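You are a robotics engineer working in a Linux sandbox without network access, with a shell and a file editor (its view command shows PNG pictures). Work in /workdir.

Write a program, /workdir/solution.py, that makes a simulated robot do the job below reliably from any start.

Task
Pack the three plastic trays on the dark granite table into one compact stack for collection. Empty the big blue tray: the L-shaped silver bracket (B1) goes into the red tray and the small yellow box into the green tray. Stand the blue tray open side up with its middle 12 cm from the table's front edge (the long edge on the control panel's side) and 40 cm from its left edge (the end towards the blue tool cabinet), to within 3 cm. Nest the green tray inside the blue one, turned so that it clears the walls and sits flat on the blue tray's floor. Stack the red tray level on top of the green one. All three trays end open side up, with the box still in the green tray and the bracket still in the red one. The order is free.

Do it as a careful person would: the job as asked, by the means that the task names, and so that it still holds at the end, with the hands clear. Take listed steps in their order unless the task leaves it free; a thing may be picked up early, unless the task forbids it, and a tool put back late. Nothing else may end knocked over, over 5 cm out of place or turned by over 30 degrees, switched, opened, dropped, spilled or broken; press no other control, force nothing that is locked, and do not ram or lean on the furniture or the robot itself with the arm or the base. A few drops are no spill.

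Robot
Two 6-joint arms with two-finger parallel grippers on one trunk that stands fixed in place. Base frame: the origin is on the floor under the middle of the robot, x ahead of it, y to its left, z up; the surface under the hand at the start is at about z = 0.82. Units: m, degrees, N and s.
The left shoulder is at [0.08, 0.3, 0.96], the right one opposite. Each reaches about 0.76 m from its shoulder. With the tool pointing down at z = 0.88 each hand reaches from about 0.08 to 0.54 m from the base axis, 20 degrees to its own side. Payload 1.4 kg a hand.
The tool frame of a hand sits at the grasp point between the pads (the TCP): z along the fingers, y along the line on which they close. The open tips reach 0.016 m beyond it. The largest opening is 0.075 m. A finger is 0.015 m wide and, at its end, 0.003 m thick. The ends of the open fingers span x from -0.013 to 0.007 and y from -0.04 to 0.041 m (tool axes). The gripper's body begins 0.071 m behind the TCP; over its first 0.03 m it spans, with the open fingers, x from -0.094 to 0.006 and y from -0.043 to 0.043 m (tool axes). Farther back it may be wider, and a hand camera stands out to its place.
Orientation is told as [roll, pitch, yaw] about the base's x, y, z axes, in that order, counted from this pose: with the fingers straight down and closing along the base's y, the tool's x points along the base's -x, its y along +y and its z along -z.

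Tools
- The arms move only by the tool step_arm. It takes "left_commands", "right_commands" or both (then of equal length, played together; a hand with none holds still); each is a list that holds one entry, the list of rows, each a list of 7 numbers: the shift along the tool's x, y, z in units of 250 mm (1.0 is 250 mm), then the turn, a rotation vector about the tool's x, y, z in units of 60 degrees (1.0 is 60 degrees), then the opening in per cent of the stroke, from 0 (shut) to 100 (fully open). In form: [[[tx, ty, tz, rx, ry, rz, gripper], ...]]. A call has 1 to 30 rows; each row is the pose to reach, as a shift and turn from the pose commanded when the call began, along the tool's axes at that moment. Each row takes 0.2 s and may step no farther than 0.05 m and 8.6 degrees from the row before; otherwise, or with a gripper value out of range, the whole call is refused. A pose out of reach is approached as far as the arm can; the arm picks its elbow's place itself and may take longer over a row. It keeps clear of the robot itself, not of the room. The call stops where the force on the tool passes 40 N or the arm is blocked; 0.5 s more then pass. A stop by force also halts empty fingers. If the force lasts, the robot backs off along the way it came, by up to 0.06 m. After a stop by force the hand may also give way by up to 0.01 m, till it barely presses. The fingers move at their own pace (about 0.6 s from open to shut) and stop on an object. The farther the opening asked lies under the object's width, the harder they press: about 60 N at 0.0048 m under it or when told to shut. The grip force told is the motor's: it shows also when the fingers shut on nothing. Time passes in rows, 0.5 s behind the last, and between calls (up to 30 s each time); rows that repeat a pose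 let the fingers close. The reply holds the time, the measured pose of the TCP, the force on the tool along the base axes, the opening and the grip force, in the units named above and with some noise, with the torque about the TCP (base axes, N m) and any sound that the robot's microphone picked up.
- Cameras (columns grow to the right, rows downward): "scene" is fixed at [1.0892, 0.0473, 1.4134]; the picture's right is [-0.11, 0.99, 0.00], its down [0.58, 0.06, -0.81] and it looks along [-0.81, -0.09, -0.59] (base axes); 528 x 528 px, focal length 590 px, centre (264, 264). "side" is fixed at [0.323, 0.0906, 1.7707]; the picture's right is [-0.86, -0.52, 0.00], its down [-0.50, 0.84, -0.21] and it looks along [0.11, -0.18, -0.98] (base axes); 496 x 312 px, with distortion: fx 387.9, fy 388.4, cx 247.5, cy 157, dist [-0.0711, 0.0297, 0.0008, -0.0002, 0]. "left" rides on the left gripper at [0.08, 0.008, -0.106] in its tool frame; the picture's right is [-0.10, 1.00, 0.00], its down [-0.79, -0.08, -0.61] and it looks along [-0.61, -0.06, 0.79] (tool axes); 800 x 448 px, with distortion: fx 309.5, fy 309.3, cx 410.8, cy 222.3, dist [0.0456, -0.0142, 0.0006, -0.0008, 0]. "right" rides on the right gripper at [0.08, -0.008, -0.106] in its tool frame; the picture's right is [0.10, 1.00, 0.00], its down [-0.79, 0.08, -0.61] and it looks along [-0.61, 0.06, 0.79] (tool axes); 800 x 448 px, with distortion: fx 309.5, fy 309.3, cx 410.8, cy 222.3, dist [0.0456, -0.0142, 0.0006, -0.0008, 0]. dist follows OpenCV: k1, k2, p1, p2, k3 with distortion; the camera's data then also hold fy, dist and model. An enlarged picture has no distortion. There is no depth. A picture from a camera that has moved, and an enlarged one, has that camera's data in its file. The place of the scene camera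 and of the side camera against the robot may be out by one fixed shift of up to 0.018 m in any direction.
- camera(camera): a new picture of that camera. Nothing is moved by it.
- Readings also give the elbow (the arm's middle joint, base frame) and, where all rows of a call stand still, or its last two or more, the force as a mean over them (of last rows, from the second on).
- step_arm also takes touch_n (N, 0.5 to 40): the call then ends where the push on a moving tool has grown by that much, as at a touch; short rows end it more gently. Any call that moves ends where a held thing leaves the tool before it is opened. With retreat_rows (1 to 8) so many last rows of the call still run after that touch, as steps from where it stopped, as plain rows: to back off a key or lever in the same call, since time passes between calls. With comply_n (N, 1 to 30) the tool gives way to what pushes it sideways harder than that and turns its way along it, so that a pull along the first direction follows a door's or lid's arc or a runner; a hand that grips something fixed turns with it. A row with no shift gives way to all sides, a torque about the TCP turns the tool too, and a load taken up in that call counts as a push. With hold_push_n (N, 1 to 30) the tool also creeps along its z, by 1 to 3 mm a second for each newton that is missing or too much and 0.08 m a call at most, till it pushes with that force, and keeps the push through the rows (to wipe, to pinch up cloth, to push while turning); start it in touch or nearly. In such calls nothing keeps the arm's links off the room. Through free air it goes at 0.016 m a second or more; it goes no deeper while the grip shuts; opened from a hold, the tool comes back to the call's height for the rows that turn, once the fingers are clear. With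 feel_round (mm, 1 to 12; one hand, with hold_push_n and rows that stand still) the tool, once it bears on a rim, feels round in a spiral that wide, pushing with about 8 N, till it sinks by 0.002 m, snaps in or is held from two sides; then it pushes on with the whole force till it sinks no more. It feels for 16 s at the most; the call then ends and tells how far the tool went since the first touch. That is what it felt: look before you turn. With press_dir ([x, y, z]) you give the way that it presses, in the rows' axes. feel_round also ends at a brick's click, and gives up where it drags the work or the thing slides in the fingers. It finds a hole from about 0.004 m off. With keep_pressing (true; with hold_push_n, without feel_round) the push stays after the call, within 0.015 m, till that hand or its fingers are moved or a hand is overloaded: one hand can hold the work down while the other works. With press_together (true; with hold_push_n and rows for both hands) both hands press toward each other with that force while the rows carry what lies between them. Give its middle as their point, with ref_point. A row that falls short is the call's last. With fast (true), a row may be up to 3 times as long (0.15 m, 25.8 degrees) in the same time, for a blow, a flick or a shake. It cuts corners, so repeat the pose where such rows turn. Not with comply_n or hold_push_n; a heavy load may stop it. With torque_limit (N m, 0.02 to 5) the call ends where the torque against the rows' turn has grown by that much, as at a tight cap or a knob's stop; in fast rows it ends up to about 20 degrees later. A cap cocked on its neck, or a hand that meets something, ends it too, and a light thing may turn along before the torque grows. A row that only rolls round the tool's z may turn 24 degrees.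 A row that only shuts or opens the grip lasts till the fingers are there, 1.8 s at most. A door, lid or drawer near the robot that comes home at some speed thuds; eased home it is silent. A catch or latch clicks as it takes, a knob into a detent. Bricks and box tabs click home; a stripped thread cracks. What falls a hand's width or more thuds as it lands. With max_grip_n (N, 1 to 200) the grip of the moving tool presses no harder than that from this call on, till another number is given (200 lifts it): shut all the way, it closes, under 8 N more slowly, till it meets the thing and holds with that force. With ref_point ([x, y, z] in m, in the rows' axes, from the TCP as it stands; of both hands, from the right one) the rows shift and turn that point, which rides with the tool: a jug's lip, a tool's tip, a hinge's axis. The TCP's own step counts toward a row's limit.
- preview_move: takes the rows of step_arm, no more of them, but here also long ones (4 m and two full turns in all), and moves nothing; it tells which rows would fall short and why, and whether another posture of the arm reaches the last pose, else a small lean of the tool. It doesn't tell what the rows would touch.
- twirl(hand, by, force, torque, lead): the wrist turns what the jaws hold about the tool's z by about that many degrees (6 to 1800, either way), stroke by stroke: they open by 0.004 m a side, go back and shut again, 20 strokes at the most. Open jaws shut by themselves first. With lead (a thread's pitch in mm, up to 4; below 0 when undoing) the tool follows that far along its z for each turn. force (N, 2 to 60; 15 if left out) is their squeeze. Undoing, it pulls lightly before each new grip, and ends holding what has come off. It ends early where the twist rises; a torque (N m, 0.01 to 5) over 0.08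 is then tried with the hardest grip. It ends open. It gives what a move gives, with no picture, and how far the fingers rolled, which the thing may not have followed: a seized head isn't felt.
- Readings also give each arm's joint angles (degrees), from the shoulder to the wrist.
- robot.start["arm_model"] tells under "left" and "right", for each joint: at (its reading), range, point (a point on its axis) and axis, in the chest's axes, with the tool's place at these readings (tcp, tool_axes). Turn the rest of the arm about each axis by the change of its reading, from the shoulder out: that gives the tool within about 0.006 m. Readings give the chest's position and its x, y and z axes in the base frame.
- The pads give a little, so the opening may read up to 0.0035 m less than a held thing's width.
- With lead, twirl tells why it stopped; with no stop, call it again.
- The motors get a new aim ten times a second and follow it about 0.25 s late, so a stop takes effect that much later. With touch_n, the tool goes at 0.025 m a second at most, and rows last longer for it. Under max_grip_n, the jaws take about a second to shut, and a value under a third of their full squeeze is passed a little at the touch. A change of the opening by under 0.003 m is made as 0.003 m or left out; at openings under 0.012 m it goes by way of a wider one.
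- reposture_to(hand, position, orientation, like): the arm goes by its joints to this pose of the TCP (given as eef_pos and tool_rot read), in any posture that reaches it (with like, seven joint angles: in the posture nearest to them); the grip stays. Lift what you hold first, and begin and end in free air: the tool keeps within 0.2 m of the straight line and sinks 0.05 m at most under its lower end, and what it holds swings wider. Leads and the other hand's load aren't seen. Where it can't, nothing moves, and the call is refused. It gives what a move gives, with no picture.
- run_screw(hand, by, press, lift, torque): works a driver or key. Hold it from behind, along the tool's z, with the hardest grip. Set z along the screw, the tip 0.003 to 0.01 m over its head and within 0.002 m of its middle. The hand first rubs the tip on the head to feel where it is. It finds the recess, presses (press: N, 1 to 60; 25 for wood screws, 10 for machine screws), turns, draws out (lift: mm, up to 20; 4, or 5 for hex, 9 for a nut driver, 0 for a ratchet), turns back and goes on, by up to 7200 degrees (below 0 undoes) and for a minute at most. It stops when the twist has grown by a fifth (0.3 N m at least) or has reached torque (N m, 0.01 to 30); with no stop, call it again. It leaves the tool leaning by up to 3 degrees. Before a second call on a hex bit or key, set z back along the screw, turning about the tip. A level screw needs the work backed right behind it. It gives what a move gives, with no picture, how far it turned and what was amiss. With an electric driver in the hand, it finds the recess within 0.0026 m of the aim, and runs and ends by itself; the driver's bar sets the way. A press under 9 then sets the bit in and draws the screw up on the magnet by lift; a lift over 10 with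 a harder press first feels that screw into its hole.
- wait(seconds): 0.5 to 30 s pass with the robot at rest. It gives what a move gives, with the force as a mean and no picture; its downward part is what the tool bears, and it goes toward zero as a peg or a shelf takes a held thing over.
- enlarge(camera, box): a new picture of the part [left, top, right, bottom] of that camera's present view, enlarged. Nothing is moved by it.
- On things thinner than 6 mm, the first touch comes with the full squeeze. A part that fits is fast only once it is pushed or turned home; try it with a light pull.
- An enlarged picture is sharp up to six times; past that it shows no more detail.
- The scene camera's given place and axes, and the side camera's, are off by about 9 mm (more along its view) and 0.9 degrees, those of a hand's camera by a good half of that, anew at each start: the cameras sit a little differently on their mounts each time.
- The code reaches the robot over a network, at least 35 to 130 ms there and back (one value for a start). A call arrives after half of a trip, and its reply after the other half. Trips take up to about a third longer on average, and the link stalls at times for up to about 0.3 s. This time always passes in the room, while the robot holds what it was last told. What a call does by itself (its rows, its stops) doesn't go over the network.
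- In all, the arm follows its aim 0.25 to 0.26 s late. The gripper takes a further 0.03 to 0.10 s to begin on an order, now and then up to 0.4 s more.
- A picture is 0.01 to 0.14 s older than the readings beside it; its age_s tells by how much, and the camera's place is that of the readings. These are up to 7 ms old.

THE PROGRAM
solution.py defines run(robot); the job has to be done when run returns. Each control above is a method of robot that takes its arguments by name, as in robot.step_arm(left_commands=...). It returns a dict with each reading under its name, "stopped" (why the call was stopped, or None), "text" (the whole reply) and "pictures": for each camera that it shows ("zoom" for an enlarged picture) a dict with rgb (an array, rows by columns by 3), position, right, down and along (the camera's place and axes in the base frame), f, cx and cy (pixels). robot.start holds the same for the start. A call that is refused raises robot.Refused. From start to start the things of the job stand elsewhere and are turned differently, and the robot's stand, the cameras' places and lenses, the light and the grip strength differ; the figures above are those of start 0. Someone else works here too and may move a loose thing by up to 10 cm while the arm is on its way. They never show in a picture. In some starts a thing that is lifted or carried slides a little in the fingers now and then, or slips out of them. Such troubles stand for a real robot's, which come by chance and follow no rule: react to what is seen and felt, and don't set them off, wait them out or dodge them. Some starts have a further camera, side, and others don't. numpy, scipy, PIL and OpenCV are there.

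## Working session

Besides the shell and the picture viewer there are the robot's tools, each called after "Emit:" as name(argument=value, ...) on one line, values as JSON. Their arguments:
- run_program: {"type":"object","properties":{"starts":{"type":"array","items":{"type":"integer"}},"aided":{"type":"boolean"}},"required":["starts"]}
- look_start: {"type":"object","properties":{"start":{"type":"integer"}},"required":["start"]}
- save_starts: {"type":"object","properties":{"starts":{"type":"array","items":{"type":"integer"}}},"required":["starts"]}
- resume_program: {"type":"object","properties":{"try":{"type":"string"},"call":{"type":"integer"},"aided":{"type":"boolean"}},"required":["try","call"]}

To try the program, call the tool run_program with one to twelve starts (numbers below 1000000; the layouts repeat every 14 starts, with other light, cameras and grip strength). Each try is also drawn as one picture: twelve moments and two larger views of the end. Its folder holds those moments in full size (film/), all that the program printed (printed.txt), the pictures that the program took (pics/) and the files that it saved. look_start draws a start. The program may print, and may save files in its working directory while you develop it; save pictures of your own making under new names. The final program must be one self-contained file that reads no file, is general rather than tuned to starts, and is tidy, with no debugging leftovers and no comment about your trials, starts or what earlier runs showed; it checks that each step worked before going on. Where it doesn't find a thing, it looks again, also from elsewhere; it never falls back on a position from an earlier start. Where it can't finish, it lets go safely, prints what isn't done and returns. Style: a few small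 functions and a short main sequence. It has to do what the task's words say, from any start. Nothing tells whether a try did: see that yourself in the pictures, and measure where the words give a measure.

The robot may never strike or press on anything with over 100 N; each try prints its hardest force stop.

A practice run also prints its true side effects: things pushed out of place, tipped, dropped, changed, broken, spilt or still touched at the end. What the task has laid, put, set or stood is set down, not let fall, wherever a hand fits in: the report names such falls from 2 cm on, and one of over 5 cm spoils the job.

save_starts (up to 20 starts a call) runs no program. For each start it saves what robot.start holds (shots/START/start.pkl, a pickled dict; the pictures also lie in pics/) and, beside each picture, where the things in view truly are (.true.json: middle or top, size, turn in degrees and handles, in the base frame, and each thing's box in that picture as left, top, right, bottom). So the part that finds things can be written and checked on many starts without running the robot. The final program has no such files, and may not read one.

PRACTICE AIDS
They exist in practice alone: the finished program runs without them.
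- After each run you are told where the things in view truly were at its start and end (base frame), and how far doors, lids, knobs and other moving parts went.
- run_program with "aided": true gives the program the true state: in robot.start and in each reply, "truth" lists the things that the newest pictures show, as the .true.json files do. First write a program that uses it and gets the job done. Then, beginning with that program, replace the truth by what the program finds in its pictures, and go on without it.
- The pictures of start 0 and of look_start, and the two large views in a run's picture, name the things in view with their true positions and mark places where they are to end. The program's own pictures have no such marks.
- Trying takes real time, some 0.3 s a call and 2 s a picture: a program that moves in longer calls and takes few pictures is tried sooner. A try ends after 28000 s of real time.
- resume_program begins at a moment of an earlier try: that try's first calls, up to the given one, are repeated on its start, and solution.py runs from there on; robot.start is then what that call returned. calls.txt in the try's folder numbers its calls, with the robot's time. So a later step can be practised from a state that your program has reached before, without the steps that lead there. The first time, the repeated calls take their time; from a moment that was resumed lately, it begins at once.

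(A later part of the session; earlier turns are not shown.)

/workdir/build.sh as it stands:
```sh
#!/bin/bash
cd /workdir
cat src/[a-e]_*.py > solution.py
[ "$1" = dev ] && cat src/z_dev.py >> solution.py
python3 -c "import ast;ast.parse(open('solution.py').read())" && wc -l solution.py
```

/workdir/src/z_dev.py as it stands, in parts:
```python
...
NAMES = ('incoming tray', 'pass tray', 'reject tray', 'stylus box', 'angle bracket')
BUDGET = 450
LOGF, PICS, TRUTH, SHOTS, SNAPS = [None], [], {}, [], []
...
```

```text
truly, at the start (base frame, m): angle bracket middle [0.619, 0.044, 0.831], turned -90.0 degrees; reject tray middle [0.528, 0.302, 0.837], turned -29.0 degrees; stylus box middle [0.616, -0.046, 0.832], turned 0.0 degrees; pass tray middle [0.529, -0.184, 0.837], turned 87.0 degrees; incoming tray middle [0.586, 0.016, 0.834], turned -90.0 degrees; granite table middle [0.95, -0.43, 0.755], turned -90.0 degrees; program dial middle [0.64, -0.294, 0.852], turned to 0.0 degrees (shut 0.0, open 150.0); speed dial middle [0.64, -0.228, 0.852], turned to 75.0 degrees (shut 0.0, open 150.0); minus y key middle [0.646, -0.378, 0.847], slid to -0.0 (shut 0.0, open 0.003); minus x key middle [0.676, -0.348, 0.847], slid to -0.0 (shut 0.0, open 0.003); down key middle [0.654, -0.454, 0.847], slid to -0.0 (shut 0.0, open 0.003); plus x key middle [0.676, -0.408, 0.847], slid to -0.0 (shut 0.0, open 0.003); back light switch middle [0.706, -0.29, 0.846], turned to -11.0 degrees (shut -11.0, open 11.0); dome light switch middle [0.706, -0.255, 0.846], turned to -11.0 degrees (shut -11.0, open 11.0); plus y key middle [0.706, -0.378, 0.847], slid to -0.0 (shut 0.0, open 0.003); ring light switch middle [0.706, -0.22, 0.846], turned to 11.0 degrees (shut -11.0, open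 11.0)
truly, at the end (base frame, m): angle bracket middle [0.473, 0.009, 0.87], turned 46.0 degrees; reject tray middle [0.471, -0.001, 0.876], turned -1.0 degrees; stylus box middle [0.475, -0.003, 0.836], turned -1.0 degrees; pass tray middle [0.471, 0.002, 0.841], turned 89.0 degrees; incoming tray middle [0.469, 0.002, 0.834], turned -90.0 degrees; granite table middle [0.95, -0.43, 0.755], turned -90.0 degrees; minus y key middle [0.646, -0.378, 0.847], slid to -0.0 (shut 0.0, open 0.003); program dial middle [0.64, -0.294, 0.852], turned to 0.0 degrees (shut 0.0, open 150.0); down key middle [0.654, -0.454, 0.847], slid to -0.0 (shut 0.0, open 0.003); speed dial middle [0.64, -0.228, 0.852], turned to 75.0 degrees (shut 0.0, open 150.0); minus x key middle [0.676, -0.348, 0.847], slid to -0.0 (shut 0.0, open 0.003); plus x key middle [0.676, -0.408, 0.847], slid to -0.0 (shut 0.0, open 0.003); park key middle [0.654, -0.5, 0.847], slid to -0.0 (shut 0.0, open 0.003); run key middle [0.654, -0.54, 0.847], slid to -0.0 (shut 0.0, open 0.003); plus y key middle [0.706, -0.378, 0.847], slid to -0.0 (shut 0.0, open 0.003); up key middle [0.701, -0.454, 0.847], slid to -0.0 (shut 0.0, open 0.003)
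truly, parts that move: program dial turns from 0 (shut) to 150 (open) degrees: 0 at the start, 0 to 0 on the way, 0 at the end; speed dial turns from 0 (shut) to 150 (open) degrees: 75 at the start, 75 to 75 on the way, 75 at the end; minus y key slides from 0 (shut) to 3 (open) mm: -0 at the start, -0 to -0 on the way, -0 at the end; minus x key slides from 0 (shut) to 3 (open) mm: -0 at the start, -0 to -0 on the way, -0 at the end; down key slides from 0 (shut) to 3 (open) mm: -0 at the start, -0 to -0 on the way, -0 at the end; plus x key slides from 0 (shut) to 3 (open) mm: -0 at the start, -0 to -0 on the way, -0 at the end; back light switch turns from -11 (shut) to 11 (open) degrees: -11 at the start, -11 to -11 on the way, -11 at the end; dome light switch turns from -11 (shut) to 11 (open) degrees: -11 at the start, -11 to -11 on the way, -11 at the end
The trays are stacked, with the box in the green one and the bracket in the red one.

start 8084: the program ran to its end; ended at 208 s after 133 calls; force stops 0; side effects: none; picture: runs/038_start8084/film.png
truly, at the start (base frame, m): angle bracket middle [0.632, -0.025, 0.831], turned -90.0 degrees; reject tray middle [0.499, 0.166, 0.837], turned 124.0 degrees; stylus box middle [0.629, -0.115, 0.832], turned 0.0 degrees; pass tray middle [0.518, -0.331, 0.837], turned 20.0 degrees; incoming tray middle [0.599, -0.053, 0.834], turned -90.0 degrees; granite table middle [0.95, -0.48, 0.755], turned -90.0 degrees; speed dial middle [0.64, -0.278, 0.852], turned to 75.0 degrees (shut 0.0, open 150.0); program dial middle [0.64, -0.344, 0.852], turned to 0.0 degrees (shut 0.0, open 150.0); minus y key middle [0.646, -0.428, 0.847], slid to -0.0 (shut 0.0, open 0.003); minus x key middle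 [0.676, -0.398, 0.847], slid to -0.0 (shut 0.0, open 0.003); dome light switch middle [0.706, -0.305, 0.846], turned to -11.0 degrees (shut -11.0, open 11.0); ring light switch middle [0.706, -0.27, 0.846], turned to 11.0 degrees (shut -11.0, open 11.0); back light switch middle [0.706, -0.34, 0.846], turned to -11.0 degrees (shut -11.0, open 11.0); plus x key middle [0.676, -0.458, 0.847], slid to -0.0 (shut 0.0, open 0.003); down key middle [0.654, -0.504, 0.847], slid to -0.0 (shut 0.0, open 0.003); plus y key middle [0.706, -0.428, 0.847], slid to -0.0 (shut 0.0, open 0.003)
truly, at the end (base frame, m): angle bracket middle [0.452, -0.051, 0.87], turned 135.0 degrees; reject tray middle [0.464, -0.049, 0.876], turned 0.0 degrees; stylus box middle [0.466, -0.045, 0.836], turned 44.0 degrees; pass tray middle [0.464, -0.046, 0.841], turned 90.0 degrees; incoming tray middle [0.463, -0.047, 0.834], turned -90.0 degrees; granite table middle [0.95, -0.48, 0.755], turned -90.0 degrees; program dial middle [0.64, -0.344, 0.852], turned to 0.0 degrees (shut 0.0, open 150.0); minus y key middle [0.646, -0.428, 0.847], slid to -0.0 (shut 0.0, open 0.003); speed dial middle [0.64, -0.278, 0.852], turned to 75.0 degrees (shut 0.0, open 150.0); minus x key middle [0.676, -0.398, 0.847], slid to -0.0 (shut 0.0, open 0.003); down key middle [0.654, -0.504, 0.847], slid to -0.0 (shut 0.0, open 0.003); plus x key middle [0.676, -0.458, 0.847], slid to -0.0 (shut 0.0, open 0.003); park key middle [0.654, -0.55, 0.847], slid to -0.0 (shut 0.0, open 0.003); back light switch middle [0.706, -0.34, 0.846], turned to -11.0 degrees (shut -11.0, open 11.0); plus y key middle [0.706, -0.428, 0.847], slid to -0.0 (shut 0.0, open 0.003); dome light switch middle [0.706, -0.305, 0.846],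 turned to -11.0 degrees (shut -11.0, open 11.0)
truly, parts that move: speed dial turns from 0 (shut) to 150 (open) degrees: 75 at the start, 75 to 75 on the way, 75 at the end; program dial turns from 0 (shut) to 150 (open) degrees: 0 at the start, 0 to 0 on the way, 0 at the end; minus y key slides from 0 (shut) to 3 (open) mm: -0 at the start, -0 to -0 on the way, -0 at the end; minus x key slides from 0 (shut) to 3 (open) mm: -0 at the start, -0 to -0 on the way, -0 at the end; dome light switch turns from -11 (shut) to 11 (open) degrees: -11 at the start, -11 to -11 on the way, -11 at the end; ring light switch turns from -11 (shut) to 11 (open) degrees: 11 at the start, 11 to 11 on the way, 11 at the end; back light switch turns from -11 (shut) to 11 (open) degrees: -11 at the start, -11 to -11 on the way, -11 at the end; plus x key slides from 0 (shut) to 3 (open) mm: -0 at the start, -0 to -0 on the way, -0 at the end
The trays are stacked, with the box in the green one and the bracket in the red one.

start 9085: the program ran to its end; ended at 212 s after 136 calls; force stops 0; side effects: none; picture: runs/038_start9085/film.png
truly, at the start (base frame, m): angle bracket middle [0.619, 0.044, 0.831], turned -90.0 degrees; reject tray middle [0.528, 0.302, 0.837], turned -29.0 degrees; stylus box middle [0.616, -0.046, 0.832], turned 0.0 degrees; pass tray middle [0.529, -0.184, 0.837], turned 87.0 degrees; incoming tray middle [0.586, 0.016, 0.834], turned -90.0 degrees; granite table middle [0.95, -0.43, 0.755], turned -90.0 degrees; program dial middle [0.64, -0.294, 0.852], turned to 0.0 degrees (shut 0.0, open 150.0); speed dial middle [0.64, -0.228, 0.852], turned to 75.0 degrees (shut 0.0, open 150.0); minus y key middle [0.646, -0.378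, 0.847], slid to -0.0 (shut 0.0, open 0.003); minus x key middle [0.676, -0.348, 0.847], slid to -0.0 (shut 0.0, open 0.003); down key middle [0.654, -0.454, 0.847], slid to -0.0 (shut 0.0, open 0.003); plus x key middle [0.676, -0.408, 0.847], slid to -0.0 (shut 0.0, open 0.003); back light switch middle [0.706, -0.29, 0.846], turned to -11.0 degrees (shut -11.0, open 11.0); dome light switch middle [0.706, -0.255, 0.846], turned to -11.0 degrees (shut -11.0, open 11.0); plus y key middle [0.706, -0.378, 0.847], slid to -0.0 (shut 0.0, open 0.003); ring light switch middle [0.706, -0.22, 0.846], turned to 11.0 degrees (shut -11.0, open 11.0)
truly, at the end (base frame, m): angle bracket middle [0.468, 0.018, 0.87], turned 43.0 degrees; reject tray middle [0.465, 0.003, 0.876], turned 0.0 degrees; stylus box middle [0.463, 0.003, 0.836], turned -1.0 degrees; pass tray middle [0.462, 0.005, 0.841], turned 89.0 degrees; incoming tray middle [0.461, 0.004, 0.834], turned -90.0 degrees; granite table middle [0.95, -0.43, 0.755], turned -90.0 degrees; minus y key middle [0.646, -0.378, 0.847], slid to -0.0 (shut 0.0, open 0.003); program dial middle [0.64, -0.294, 0.852], turned to 0.0 degrees (shut 0.0, open 150.0); down key middle [0.654, -0.454, 0.847], slid to -0.0 (shut 0.0, open 0.003); speed dial middle [0.64, -0.228, 0.852], turned to 75.0 degrees (shut 0.0, open 150.0); minus x key middle [0.676, -0.348, 0.847], slid to -0.0 (shut 0.0, open 0.003); plus x key middle [0.676, -0.408, 0.847], slid to -0.0 (shut 0.0, open 0.003); park key middle [0.654, -0.5, 0.847], slid to -0.0 (shut 0.0, open 0.003); run key middle [0.654, -0.54, 0.847], slid to -0.0 (shut 0.0, open 0.003); plus y key middle [0.706, -0.378, 0.847], slid to -0.0 (shut 0.0, open 0.003); up key middle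 [0.701, -0.454, 0.847], slid to -0.0 (shut 0.0, open 0.003)
truly, parts that move: program dial turns from 0 (shut) to 150 (open) degrees: 0 at the start, 0 to 0 on the way, 0 at the end; speed dial turns from 0 (shut) to 150 (open) degrees: 75 at the start, 75 to 75 on the way, 75 at the end; minus y key slides from 0 (shut) to 3 (open) mm: -0 at the start, -0 to -0 on the way, -0 at the end; minus x key slides from 0 (shut) to 3 (open) mm: -0 at the start, -0 to -0 on the way, -0 at the end; down key slides from 0 (shut) to 3 (open) mm: -0 at the start, -0 to -0 on the way, -0 at the end; plus x key slides from 0 (shut) to 3 (open) mm: -0 at the start, -0 to -0 on the way, -0 at the end; back light switch turns from -11 (shut) to 11 (open) degrees: -11 at the start, -11 to -11 on the way, -11 at the end; dome light switch turns from -11 (shut) to 11 (open) degrees: -11 at the start, -11 to -11 on the way, -11 at the end
The trays are stacked, with the box in the green one and the bracket in the red one.

start 10086: the program ran to its end; ended at 210 s after 136 calls; force stops 0; side effects: none; picture: runs/038_start10086/film.png
truly, at the start (base frame, m): angle bracket middle [0.632, -0.025, 0.831], turned -90.0 degrees; reject tray middle [0.499, 0.166, 0.837], turned 124.0 degrees; stylus box middle [0.629, -0.115, 0.832], turned 0.0 degrees; pass tray middle [0.518, -0.331, 0.837], turned 20.0 degrees; incoming tray middle [0.599, -0.053, 0.834], turned -90.0 degrees; granite table middle [0.95, -0.48, 0.755], turned -90.0 degrees; speed dial middle [0.64, -0.278, 0.852], turned to 75.0 degrees (shut 0.0, open 150.0); program dial middle [0.64, -0.344, 0.852], turned to 0.0 degrees (shut 0.0, open 150.0); minus y key middle [0.646, -0.428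, 0.847], slid to -0.0 (shut 0.0, open 0.003); minus x key middle [0.676, -0.398, 0.847], slid to -0.0 (shut 0.0, open 0.003); dome light switch middle [0.706, -0.305, 0.846], turned to -11.0 degrees (shut -11.0, open 11.0); back light switch middle [0.706, -0.34, 0.846], turned to -11.0 degrees (shut -11.0, open 11.0); ring light switch middle [0.706, -0.27, 0.846], turned to 11.0 degrees (shut -11.0, open 11.0); plus x key middle [0.676, -0.458, 0.847], slid to -0.0 (shut 0.0, open 0.003); down key middle [0.654, -0.504, 0.847], slid to -0.0 (shut 0.0, open 0.003); plus y key middle [0.706, -0.428, 0.847], slid to -0.0 (shut 0.0, open 0.003)
truly, at the end (base frame, m): angle bracket middle [0.456, -0.044, 0.87], turned 136.0 degrees; reject tray middle [0.467, -0.043, 0.876], turned 1.0 degrees; stylus box middle [0.467, -0.042, 0.836], turned 44.0 degrees; pass tray middle [0.466, -0.043, 0.841], turned 90.0 degrees; incoming tray middle [0.463, -0.047, 0.834], turned -90.0 degrees; granite table middle [0.95, -0.48, 0.755], turned -90.0 degrees; program dial middle [0.64, -0.344, 0.852], turned to 0.0 degrees (shut 0.0, open 150.0); minus y key middle [0.646, -0.428, 0.847], slid to -0.0 (shut 0.0, open 0.003); speed dial middle [0.64, -0.278, 0.852], turned to 75.0 degrees (shut 0.0, open 150.0); minus x key middle [0.676, -0.398, 0.847], slid to -0.0 (shut 0.0, open 0.003); down key middle [0.654, -0.504, 0.847], slid to -0.0 (shut 0.0, open 0.003); plus x key middle [0.676, -0.458, 0.847], slid to -0.0 (shut 0.0, open 0.003); park key middle [0.654, -0.55, 0.847], slid to -0.0 (shut 0.0, open 0.003); back light switch middle [0.706, -0.34, 0.846], turned to -11.0 degrees (shut -11.0, open 11.0); plus y key middle [0.706, -0.428, 0.847], slid to -0.0 (shut 0.0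, open 0.003); dome light switch middle [0.706, -0.305, 0.846], turned to -11.0 degrees (shut -11.0, open 11.0)
truly, parts that move: speed dial turns from 0 (shut) to 150 (open) degrees: 75 at the start, 75 to 75 on the way, 75 at the end; program dial turns from 0 (shut) to 150 (open) degrees: 0 at the start, 0 to 0 on the way, 0 at the end; minus y key slides from 0 (shut) to 3 (open) mm: -0 at the start, -0 to -0 on the way, -0 at the end; minus x key slides from 0 (shut) to 3 (open) mm: -0 at the start, -0 to -0 on the way, -0 at the end; dome light switch turns from -11 (shut) to 11 (open) degrees: -11 at the start, -11 to -11 on the way, -11 at the end; back light switch turns from -11 (shut) to 11 (open) degrees: -11 at the start, -11 to -11 on the way, -11 at the end; ring light switch turns from -11 (shut) to 11 (open) degrees: 11 at the start, 11 to 11 on the way, 11 at the end; plus x key slides from 0 (shut) to 3 (open) mm: -0 at the start, -0 to -0 on the way, -0 at the end
The trays are stacked, with the box in the green one and the bracket in the red one.

start 11087: the program ran to its end; ended at 208 s after 147 calls; force stops 0; side effects: none; picture: runs/038_start11087/film.png
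truly, at the start (base frame, m): angle bracket middle [0.619, 0.044, 0.831], turned -90.0 degrees; reject tray middle [0.528, 0.302, 0.837], turned -29.0 degrees; stylus box middle [0.616, -0.046, 0.832], turned 0.0 degrees; pass tray middle [0.529, -0.184, 0.837], turned 87.0 degrees; incoming tray middle [0.586, 0.016, 0.834], turned -90.0 degrees; granite table middle [0.95, -0.43, 0.755], turned -90.0 degrees; program dial middle [0.64, -0.294, 0.852], turned to 0.0 degrees (shut 0.0, open 150.0); speed dial middle [0.64, -0.228, 0.852], turned to 75.0 degrees (shut 0.0, open 150.0); minus y key middle [0.646, -0.378, 0.847], slid to -0.0 (shut 0.0, open 0.003); minus x key middle [0.676, -0.348, 0.847], slid to -0.0 (shut 0.0, open 0.003); plus x key middle [0.676, -0.408, 0.847], slid to -0.0 (shut 0.0, open 0.003); down key middle [0.654, -0.454, 0.847], slid to -0.0 (shut 0.0, open 0.003); back light switch middle [0.706, -0.29, 0.846], turned to -11.0 degrees (shut -11.0, open 11.0); dome light switch middle [0.706, -0.255, 0.846], turned to -11.0 degrees (shut -11.0, open 11.0); plus y key middle [0.706, -0.378, 0.847], slid to -0.0 (shut 0.0, open 0.003); ring light switch middle [0.706, -0.22, 0.846], turned to 11.0 degrees (shut -11.0, open 11.0)
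truly, at the end (base frame, m): angle bracket middle [0.476, 0.002, 0.87], turned -91.0 degrees; reject tray middle [0.466, 0.006, 0.876], turned -1.0 degrees; stylus box middle [0.465, 0.002, 0.836], turned -1.0 degrees; pass tray middle [0.464, 0.008, 0.841], turned 89.0 degrees; incoming tray middle [0.463, 0.006, 0.834], turned -91.0 degrees; granite table middle [0.95, -0.43, 0.755], turned -90.0 degrees; minus y key middle [0.646, -0.378, 0.847], slid to -0.0 (shut 0.0, open 0.003); program dial middle [0.64, -0.294, 0.852], turned to 0.0 degrees (shut 0.0, open 150.0); down key middle [0.654, -0.454, 0.847], slid to -0.0 (shut 0.0, open 0.003); speed dial middle [0.64, -0.228, 0.852], turned to 75.0 degrees (shut 0.0, open 150.0); minus x key middle [0.676, -0.348, 0.847], slid to -0.0 (shut 0.0, open 0.003); plus x key middle [0.676, -0.408, 0.847], slid to -0.0 (shut 0.0, open 0.003); park key middle [0.654, -0.5, 0.847], slid to -0.0 (shut 0.0, open 0.003); run key middle [0.654, -0.54, 0.847], slid to -0.0 (shut 0.0, open 0.003); plus y key middle [0.706, -0.378, 0.847], slid to -0.0 (shut 0.0, open 0.003); up key middle [0.701, -0.454, 0.847], slid to -0.0 (shut 0.0, open 0.003)
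truly, parts that move: program dial turns from 0 (shut) to 150 (open) degrees: 0 at the start, 0 to 0 on the way, 0 at the end; speed dial turns from 0 (shut) to 150 (open) degrees: 75 at the start, 75 to 75 on the way, 75 at the end; minus y key slides from 0 (shut) to 3 (open) mm: -0 at the start, -0 to -0 on the way, -0 at the end; minus x key slides from 0 (shut) to 3 (open) mm: -0 at the start, -0 to -0 on the way, -0 at the end; plus x key slides from 0 (shut) to 3 (open) mm: -0 at the start, -0 to -0 on the way, -0 at the end; down key slides from 0 (shut) to 3 (open) mm: -0 at the start, -0 to -0 on the way, -0 at the end; back light switch turns from -11 (shut) to 11 (open) degrees: -11 at the start, -11 to -11 on the way, -11 at the end; dome light switch turns from -11 (shut) to 11 (open) degrees: -11 at the start, -11 to -11 on the way, -11 at the end
The trays are stacked, with the box in the green one and the bracket in the red one.

start 12088: the program ran to its end; ended at 216 s after 140 calls; force stops 0; side effects: none; picture: runs/038_start12088/film.png
truly, at the start (base frame, m): angle bracket middle [0.632, -0.025, 0.831], turned -90.0 degrees; reject tray middle [0.499, 0.166, 0.837], turned 124.0 degrees; stylus box middle [0.629, -0.115, 0.832], turned 0.0 degrees; pass tray middle [0.518, -0.331, 0.837], turned 20.0 degrees; incoming tray middle [0.599, -0.053, 0.834], turned -90.0 degrees; granite table middle [0.95, -0.48, 0.755], turned -90.0 degrees; speed dial middle [0.64, -0.278, 0.852], turned to 75.0 degrees (shut 0.0, open 150.0); program dial middle [0.64, -0.344, 0.852], turned to 0.0 degrees (shut 0.0, open 150.0); minus y key middle [0.646, -0.428, 0.847], slid to -0.0 (shut 0.0, open 0.003); minus x key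 middle [0.676, -0.398, 0.847], slid to -0.0 (shut 0.0, open 0.003); dome light switch middle [0.706, -0.305, 0.846], turned to -11.0 degrees (shut -11.0, open 11.0); ring light switch middle [0.706, -0.27, 0.846], turned to 11.0 degrees (shut -11.0, open 11.0); back light switch middle [0.706, -0.34, 0.846], turned to -11.0 degrees (shut -11.0, open 11.0); plus x key middle [0.676, -0.458, 0.847], slid to -0.0 (shut 0.0, open 0.003); down key middle [0.654, -0.504, 0.847], slid to -0.0 (shut 0.0, open 0.003); plus y key middle [0.706, -0.428, 0.847], slid to -0.0 (shut 0.0, open 0.003)
truly, at the end (base frame, m): angle bracket middle [0.457, -0.058, 0.87], turned -135.0 degrees; reject tray middle [0.461, -0.049, 0.876], turned -1.0 degrees; stylus box middle [0.44, -0.042, 0.839], turned -118.0 degrees; pass tray middle [0.461, -0.046, 0.841], turned 90.0 degrees; incoming tray middle [0.46, -0.048, 0.834], turned -90.0 degrees; granite table middle [0.95, -0.48, 0.755], turned -90.0 degrees; program dial middle [0.64, -0.344, 0.852], turned to 0.0 degrees (shut 0.0, open 150.0); speed dial middle [0.64, -0.278, 0.852], turned to 75.0 degrees (shut 0.0, open 150.0); minus y key middle [0.646, -0.428, 0.847], slid to -0.0 (shut 0.0, open 0.003); minus x key middle [0.676, -0.398, 0.847], slid to -0.0 (shut 0.0, open 0.003); down key middle [0.654, -0.504, 0.847], slid to -0.0 (shut 0.0, open 0.003); plus x key middle [0.676, -0.458, 0.847], slid to -0.0 (shut 0.0, open 0.003); park key middle [0.654, -0.55, 0.847], slid to -0.0 (shut 0.0, open 0.003); back light switch middle [0.706, -0.34, 0.846], turned to -11.0 degrees (shut -11.0, open 11.0); plus y key middle [0.706, -0.428, 0.847], slid to -0.0 (shut 0.0, open 0.003); dome light switch middle [0.706, -0.305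, 0.846], turned to -11.0 degrees (shut -11.0, open 11.0)
truly, parts that move: speed dial turns from 0 (shut) to 150 (open) degrees: 75 at the start, 75 to 75 on the way, 75 at the end; program dial turns from 0 (shut) to 150 (open) degrees: 0 at the start, 0 to 0 on the way, 0 at the end; minus y key slides from 0 (shut) to 3 (open) mm: -0 at the start, -0 to -0 on the way, -0 at the end; minus x key slides from 0 (shut) to 3 (open) mm: -0 at the start, -0 to -0 on the way, -0 at the end; dome light switch turns from -11 (shut) to 11 (open) degrees: -11 at the start, -11 to -11 on the way, -11 at the end; ring light switch turns from -11 (shut) to 11 (open) degrees: 11 at the start, 11 to 11 on the way, 11 at the end; back light switch turns from -11 (shut) to 11 (open) degrees: -11 at the start, -11 to -11 on the way, -11 at the end; plus x key slides from 0 (shut) to 3 (open) mm: -0 at the start, -0 to -0 on the way, -0 at the end
The trays are stacked, with the box in the green one and the bracket in the red one.
```

View /workdir/runs/038_start12088/film.png

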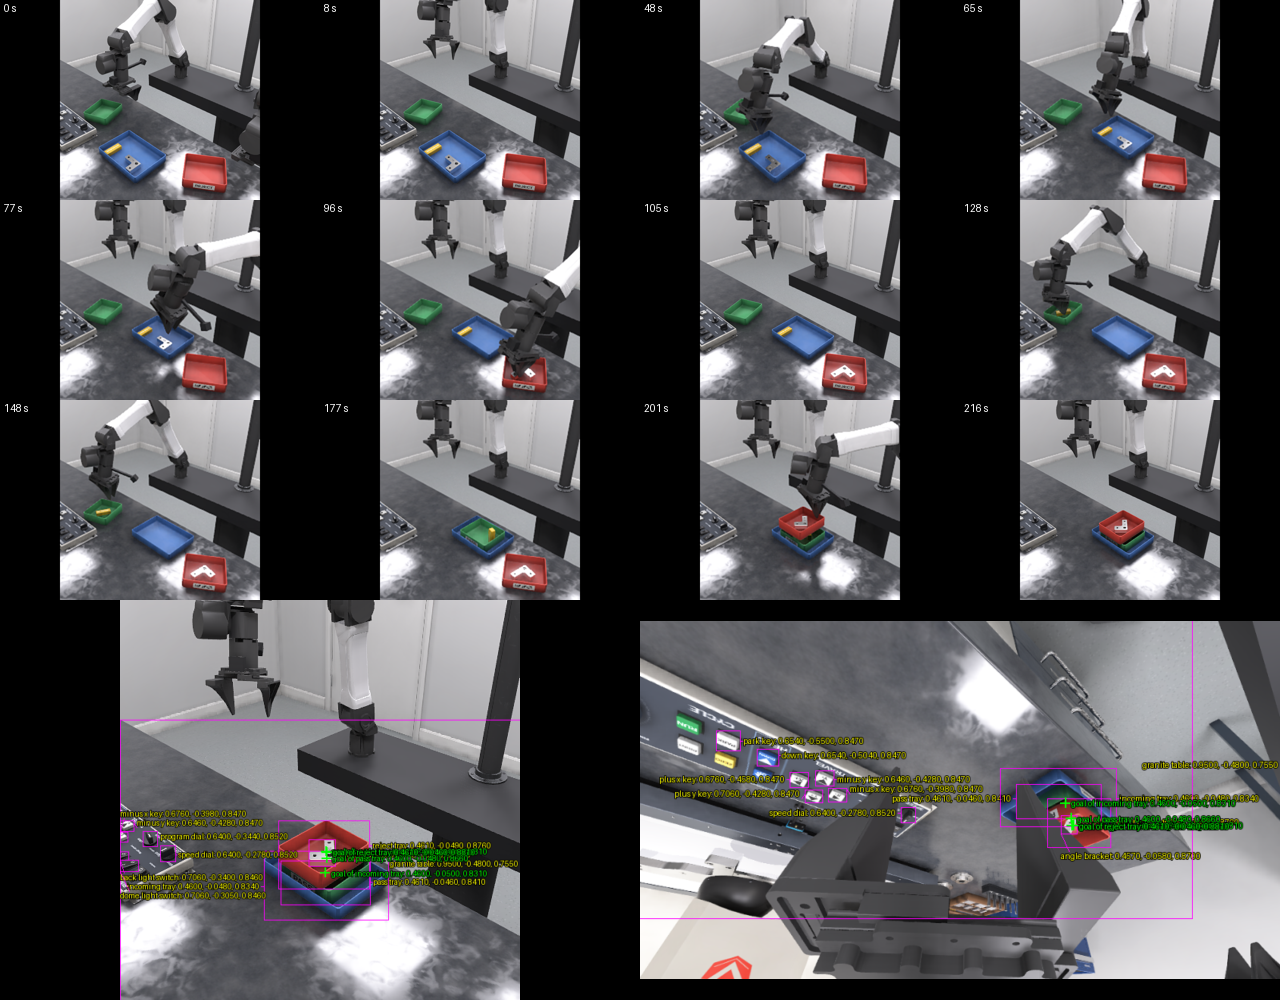

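```bash
cd /workdir; sed -n 55,95p runs/038_start12088/calls.txt | cut -c1-200; python3 -c "print([(s, s%14) for s in (65,66,67,68,69,70,71,72,73,74,75,76)]); print([(s, s%14) for s in range(300,316)])"
```

```text
55 101.2 s camera
56 101.4 s enlarge
57 105.3 s step_arm
58 105.3 s camera
59 105.7 s enlarge
60 110.0 s step_arm
61 110.1 s camera
62 112.6 s step_arm
63 112.7 s camera
64 114.7 s step_arm
65 114.8 s camera
66 116.7 s step_arm
67 119.0 s step_arm
68 119.0 s camera
69 121.9 s step_arm
70 122.0 s camera
71 124.8 s step_arm
72 124.8 s camera
73 128.2 s step_arm
74 128.3 s camera
75 129.6 s step_arm
76 131.8 s step_arm
77 133.4 s step_arm
78 133.5 s camera
79 133.7 s enlarge
80 138.1 s step_arm
81 138.2 s camera
82 138.5 s enlarge
83 145.2 s step_arm
84 145.3 s camera
85 147.7 s step_arm
86 147.8 s camera
87 149.7 s step_arm
88 149.8 s camera
89 151.1 s step_arm
90 153.0 s step_arm
91 154.2 s step_arm
92 154.3 s camera
93 157.3 s step_arm
94 157.4 s camera
95 160.6 s step_arm
[(65, 9), (66, 10), (67, 11), (68, 12), (69, 13), (70, 0), (71, 1), (72, 2), (73, 3), (74, 4), (75, 5), (76, 6)]
[(300, 6), (301, 7), (302, 8), (303, 9), (304, 10), (305, 11), (306, 12), (307, 13), (308, 0), (309, 1), (310, 2), (311, 3), (312, 4), (313, 5), (314, 6), (315, 7)]
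```

```bash
cd /workdir && sed -n 95,112p runs/038_start12088/calls.txt; ls runs/038_start12088/pics | grep png | sed -n 30,80p | tr '\n' ' '; cat pm.py
```

```text
95 160.6 s step_arm
96 160.7 s camera
97 161.1 s enlarge
98 162.5 s step_arm
99 162.6 s camera
100 162.8 s enlarge
101 165.5 s step_arm
102 166.9 s step_arm
103 167.0 s camera
104 167.2 s enlarge
105 168.6 s step_arm
106 170.6 s step_arm
107 172.2 s step_arm
108 172.3 s camera
109 172.6 s enlarge
110 177.0 s step_arm
111 177.1 s camera
112 177.5 s enlarge
062_left.png 067_left.png 068_zoom.png 070_scene.png 071_zoom.png 073_right.png 076_right.png 078_right.png 082_right.png 084_right.png 086_right.png 089_right.png 093_right.png 094_zoom.png 097_scene.png 098_zoom.png 100_right.png 103_right.png 105_right.png 109_right.png 112_right.png 114_right.png 115_zoom.png 117_right.png 118_zoom.png 122_right.png 123_zoom.png 127_right.png 128_zoom.png 131_scene.png 132_zoom.png 134_left.png 136_left.png 139_left.png 142_left.png 144_left.png 146_left.png 149_left.png 150_zoom.png 153_left.png 154_zoom.png 158_left.png 159_zoom.png 162_scene.png 163_zoom.png import sys,cv2,glob,numpy as np,json
d=sys.argv[1]; ims=[]
for k in sys.argv[2:]:
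    f=sorted(glob.glob(f'{d}/pics/{int(k):03d}_*.png'))[-1]; im=cv2.imread(f)
    s=min(533/im.shape[1],300/im.shape[0]); im=cv2.resize(im,None,fx=s,fy=s,interpolation=cv2.INTER_AREA); c=np.zeros((300,533,3),np.uint8); c[:im.shape[0],:im.shape[1]]=im[:300,:533]
    cv2.putText(c,k,(5,25),0,.8,(0,255,255),2); ims.append(c)
while len(ims)%3: ims.append(0*ims[0])
cv2.imwrite('/workdir/m.png',np.vstack([np.hstack(ims[i:i+3]) for i in range(0,len(ims),3)]))
```

```bash
cd /workdir && python3 pm.py runs/038_start12088 98 103 105 109 112 115 118 123 128
```

```text
(no output)
```

View /workdir/m.png

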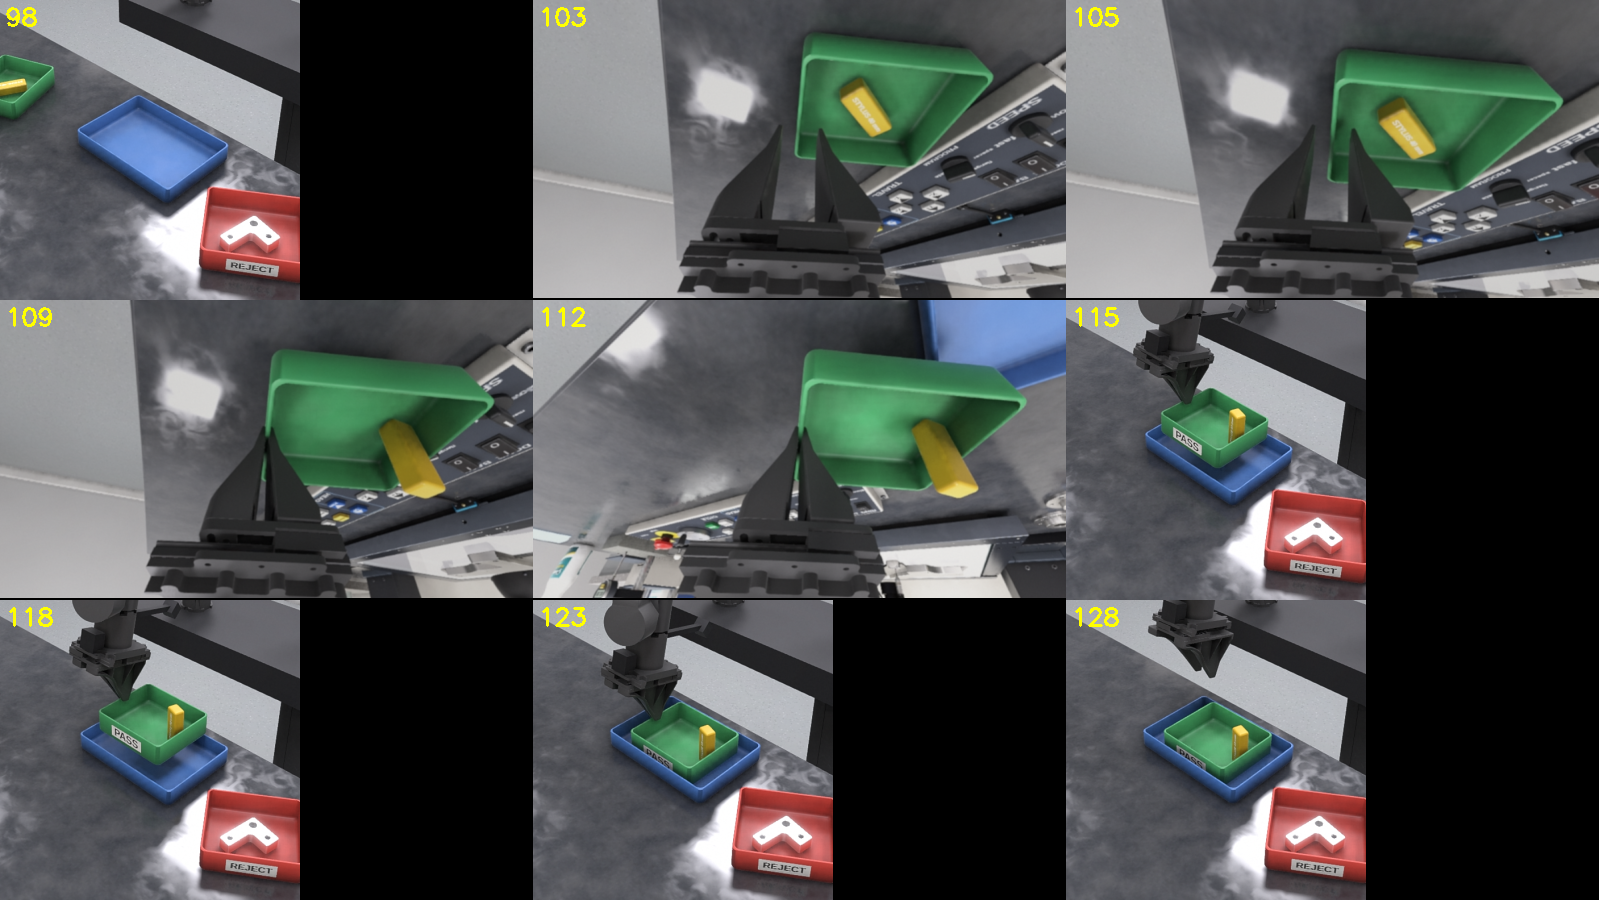

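```bash
cd /workdir && cat jolt.py; python3 pm.py runs/038_start12088 131 132 134 144 146 149 150 154 159; cat runs/038_start12088/pics/105_right.json | head -c 600; cat runs/038_start12088/pics/109_right.json | head -c 600
```

```text
import pickle,glob,sys,numpy as np
N=('incoming tray', 'pass tray', 'reject tray', 'stylus box', 'angle bracket')
def rel(tr,a,b):
    y=np.radians(tr[a]['yaw']); d=np.array(tr[b]['centre'])-tr[a]['centre']
    return np.array([1000*(d[0]*np.cos(y)+d[1]*np.sin(y)),1000*(-d[0]*np.sin(y)+d[1]*np.cos(y)),1000*d[2],tr[b]['yaw']-tr[a]['yaw']])
for r in sys.argv[1:]:
  for d in sorted(glob.glob(f'runs/{r}_*')):
    start,shots,snaps=pickle.load(open(d+'/snaps.pkl','rb')); out=[]; prev=None; was=set()
    for kind,st,arg,tr in snaps:
        held={h['held'] for h in st['hands']}-{None}
        for a in held-was:
            for b in (3,4):
                if a<3 and st['things'][b][1]==a:
                    x=rel(tr,N[a],N[b])-rel(prev,N[a],N[b]); x[3]=(x[3]+180)%360-180
                    out.append('%s/%s %.0f,%.0f°T%d'%(N[a][:3],N[b][:3],np.linalg.norm(x[:2]),abs(x[3]),tr[N[a]].get('tilt',0)))
        prev=tr; was=held
    print(d[5:],' | '.join(out))
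{"position": [0.4259, -0.2571, 0.9433], "right": [0.9281, 0.3714, -0.027], "down": [0.2566, -0.5851, 0.7693], "along": [0.2699, -0.7208, -0.6384], "f": 309.5, "cx": 410.8, "cy": 222.3, "fy": 309.3, "dist": [0.0456, -0.0142, 0.0006, -0.0008, 0], "model": "radial", "age_s": 0.043}{"position": [0.4277, -0.2569, 0.9884], "right": [0.9264, 0.3761, -0.0202], "down": [0.253, -0.5817, 0.7731], "along": [0.2789, -0.7213, -0.634], "f": 309.5, "cx": 410.8, "cy": 222.3, "fy": 309.3, "dist": [0.0456, -0.0142, 0.0006, -0.0008, 0], "model": "radial", "age_s": 0.04}
```

View /workdir/m.png

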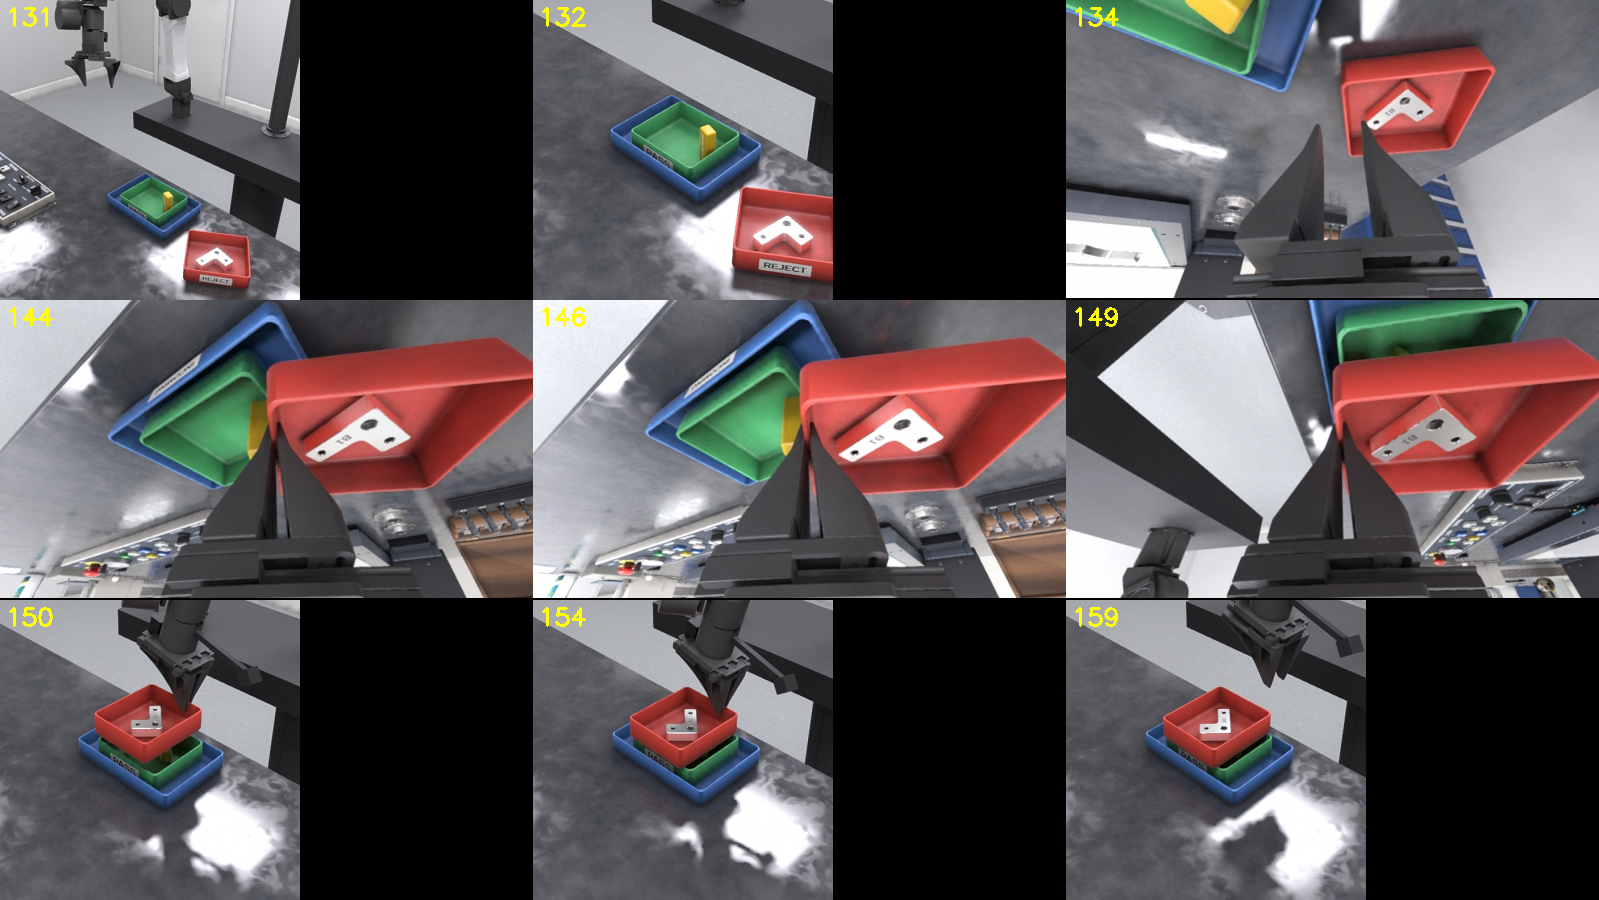

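```bash
cd /workdir && python3 jolt.py 026 027 029 030 031 034 035 036 2>&1 | cut -c1-200 | tail -50; ./build.sh dev; sed -i 's/^BUDGET = 450/BUDGET = 22/' solution.py
```

```text
026_start12 inc/sty 1,0°T1 | inc/ang 1,0°T1
026_start5 inc/sty 1,1°T1 | inc/ang 0,0°T1
027_start10 inc/sty 1,0°T1 | inc/ang 1,0°T1 | pas/sty 0,0°T0 | rej/ang 1,1°T1
027_start13 inc/sty 2,0°T1 | inc/ang 1,0°T1 | pas/sty 1,0°T1 | rej/ang 0,1°T0
027_start3 inc/sty 1,0°T1 | inc/ang 1,0°T1 | pas/sty 0,1°T1 | rej/ang 1,0°T0
027_start7 inc/sty 1,0°T1 | inc/ang 1,0°T1 | pas/sty 0,0°T1 | pas/sty 0,0°T1 | rej/ang 1,0°T1
027_start8 inc/sty 1,0°T1 | inc/ang 1,0°T1 | pas/sty 1,1°T2 | rej/ang 0,0°T1
029_start53 inc/sty 1,0°T1 | inc/ang 1,0°T1 | pas/sty 1,1°T0 | rej/ang 1,0°T0
Traceback (most recent call last):
  File "/workdir/jolt.py", line 8, in <module>
    start,shots,snaps=pickle.load(open(d+'/snaps.pkl','rb')); out=[]; prev=None; was=set()
                                  ~~~~^^^^^^^^^^^^^^^^^^^^^
FileNotFoundError: [Errno 2] No such file or directory: 'runs/030_start53/snaps.pkl'
1503 solution.py
```

Emit:
resume_program(try="038_start12088", call=110, aided=true)

```text
start 12088: the program ran to its end; ended at 232 s after 25 calls; force stops 0; side effects: reject tray is still touched; picture: runs/039_start12088/film.png
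truly, at the start (base frame, m): angle bracket middle [0.632, -0.025, 0.831], turned -90.0 degrees; reject tray middle [0.499, 0.166, 0.837], turned 124.0 degrees; stylus box middle [0.629, -0.115, 0.832], turned 0.0 degrees; pass tray middle [0.518, -0.331, 0.837], turned 20.0 degrees; incoming tray middle [0.599, -0.053, 0.834], turned -90.0 degrees; granite table middle [0.95, -0.48, 0.755], turned -90.0 degrees; speed dial middle [0.64, -0.278, 0.852], turned to 75.0 degrees (shut 0.0, open 150.0); program dial middle [0.64, -0.344, 0.852], turned to 0.0 degrees (shut 0.0, open 150.0); minus y key middle [0.646, -0.428, 0.847], slid to -0.0 (shut 0.0, open 0.003); minus x key middle [0.676, -0.398, 0.847], slid to -0.0 (shut 0.0, open 0.003); dome light switch middle [0.706, -0.305, 0.846], turned to -11.0 degrees (shut -11.0, open 11.0); ring light switch middle [0.706, -0.27, 0.846], turned to 11.0 degrees (shut -11.0, open 11.0); back light switch middle [0.706, -0.34, 0.846], turned to -11.0 degrees (shut -11.0, open 11.0); plus x key middle [0.676, -0.458, 0.847], slid to -0.0 (shut 0.0, open 0.003); down key middle [0.654, -0.504, 0.847], slid to -0.0 (shut 0.0, open 0.003); plus y key middle [0.706, -0.428, 0.847], slid to -0.0 (shut 0.0, open 0.003)
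truly, at the end (base frame, m): angle bracket middle [0.487, 0.058, 0.884], turned -72.0 degrees; reject tray middle [0.481, 0.065, 0.89], turned 62.0 degrees; stylus box middle [0.459, -0.006, 0.858], turned -116.0 degrees; pass tray middle [0.46, -0.046, 0.841], turned 90.0 degrees; incoming tray middle [0.46, -0.048, 0.834], turned -90.0 degrees; granite table middle [0.95, -0.48, 0.755], turned -90.0 degrees; program dial middle [0.64, -0.344, 0.852], turned to 0.0 degrees (shut 0.0, open 150.0); speed dial middle [0.64, -0.278, 0.852], turned to 75.0 degrees (shut 0.0, open 150.0); minus y key middle [0.646, -0.428, 0.847], slid to -0.0 (shut 0.0, open 0.003); styli drawer middle [0.561, 0.056, 0.552], slid to 0.0 (shut 0.0, open 0.4); minus x key middle [0.676, -0.398, 0.847], slid to -0.0 (shut 0.0, open 0.003); down key middle [0.654, -0.504, 0.847], slid to -0.0 (shut 0.0, open 0.003); plus x key middle [0.676, -0.458, 0.847], slid to -0.0 (shut 0.0, open 0.003); park key middle [0.654, -0.55, 0.847], slid to -0.0 (shut 0.0, open 0.003); back light switch middle [0.706, -0.34, 0.846], turned to -11.0 degrees (shut -11.0, open 11.0); ring light switch middle [0.706, -0.27, 0.846], turned to 11.0 degrees (shut -11.0, open 11.0)
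truly, parts that move: speed dial turns from 0 (shut) to 150 (open) degrees: 75 at the start, 75 to 75 on the way, 75 at the end; program dial turns from 0 (shut) to 150 (open) degrees: 0 at the start, 0 to 0 on the way, 0 at the end; minus y key slides from 0 (shut) to 3 (open) mm: -0 at the start, -0 to -0 on the way, -0 at the end; minus x key slides from 0 (shut) to 3 (open) mm: -0 at the start, -0 to -0 on the way, -0 at the end; dome light switch turns from -11 (shut) to 11 (open) degrees: -11 at the start, -11 to -11 on the way, -11 at the end; ring light switch turns from -11 (shut) to 11 (open) degrees: 11 at the start, 11 to 11 on the way, 11 at the end; back light switch turns from -11 (shut) to 11 (open) degrees: -11 at the start, -11 to -11 on the way, -11 at the end; plus x key slides from 0 (shut) to 3 (open) mm: -0 at the start, -0 to -0 on the way, -0 at the end
ror('call budget')
                     ^^^^^^^^^^^^^^^^^^^^^^^^^^^^^^^^^
RuntimeError: call budget
```

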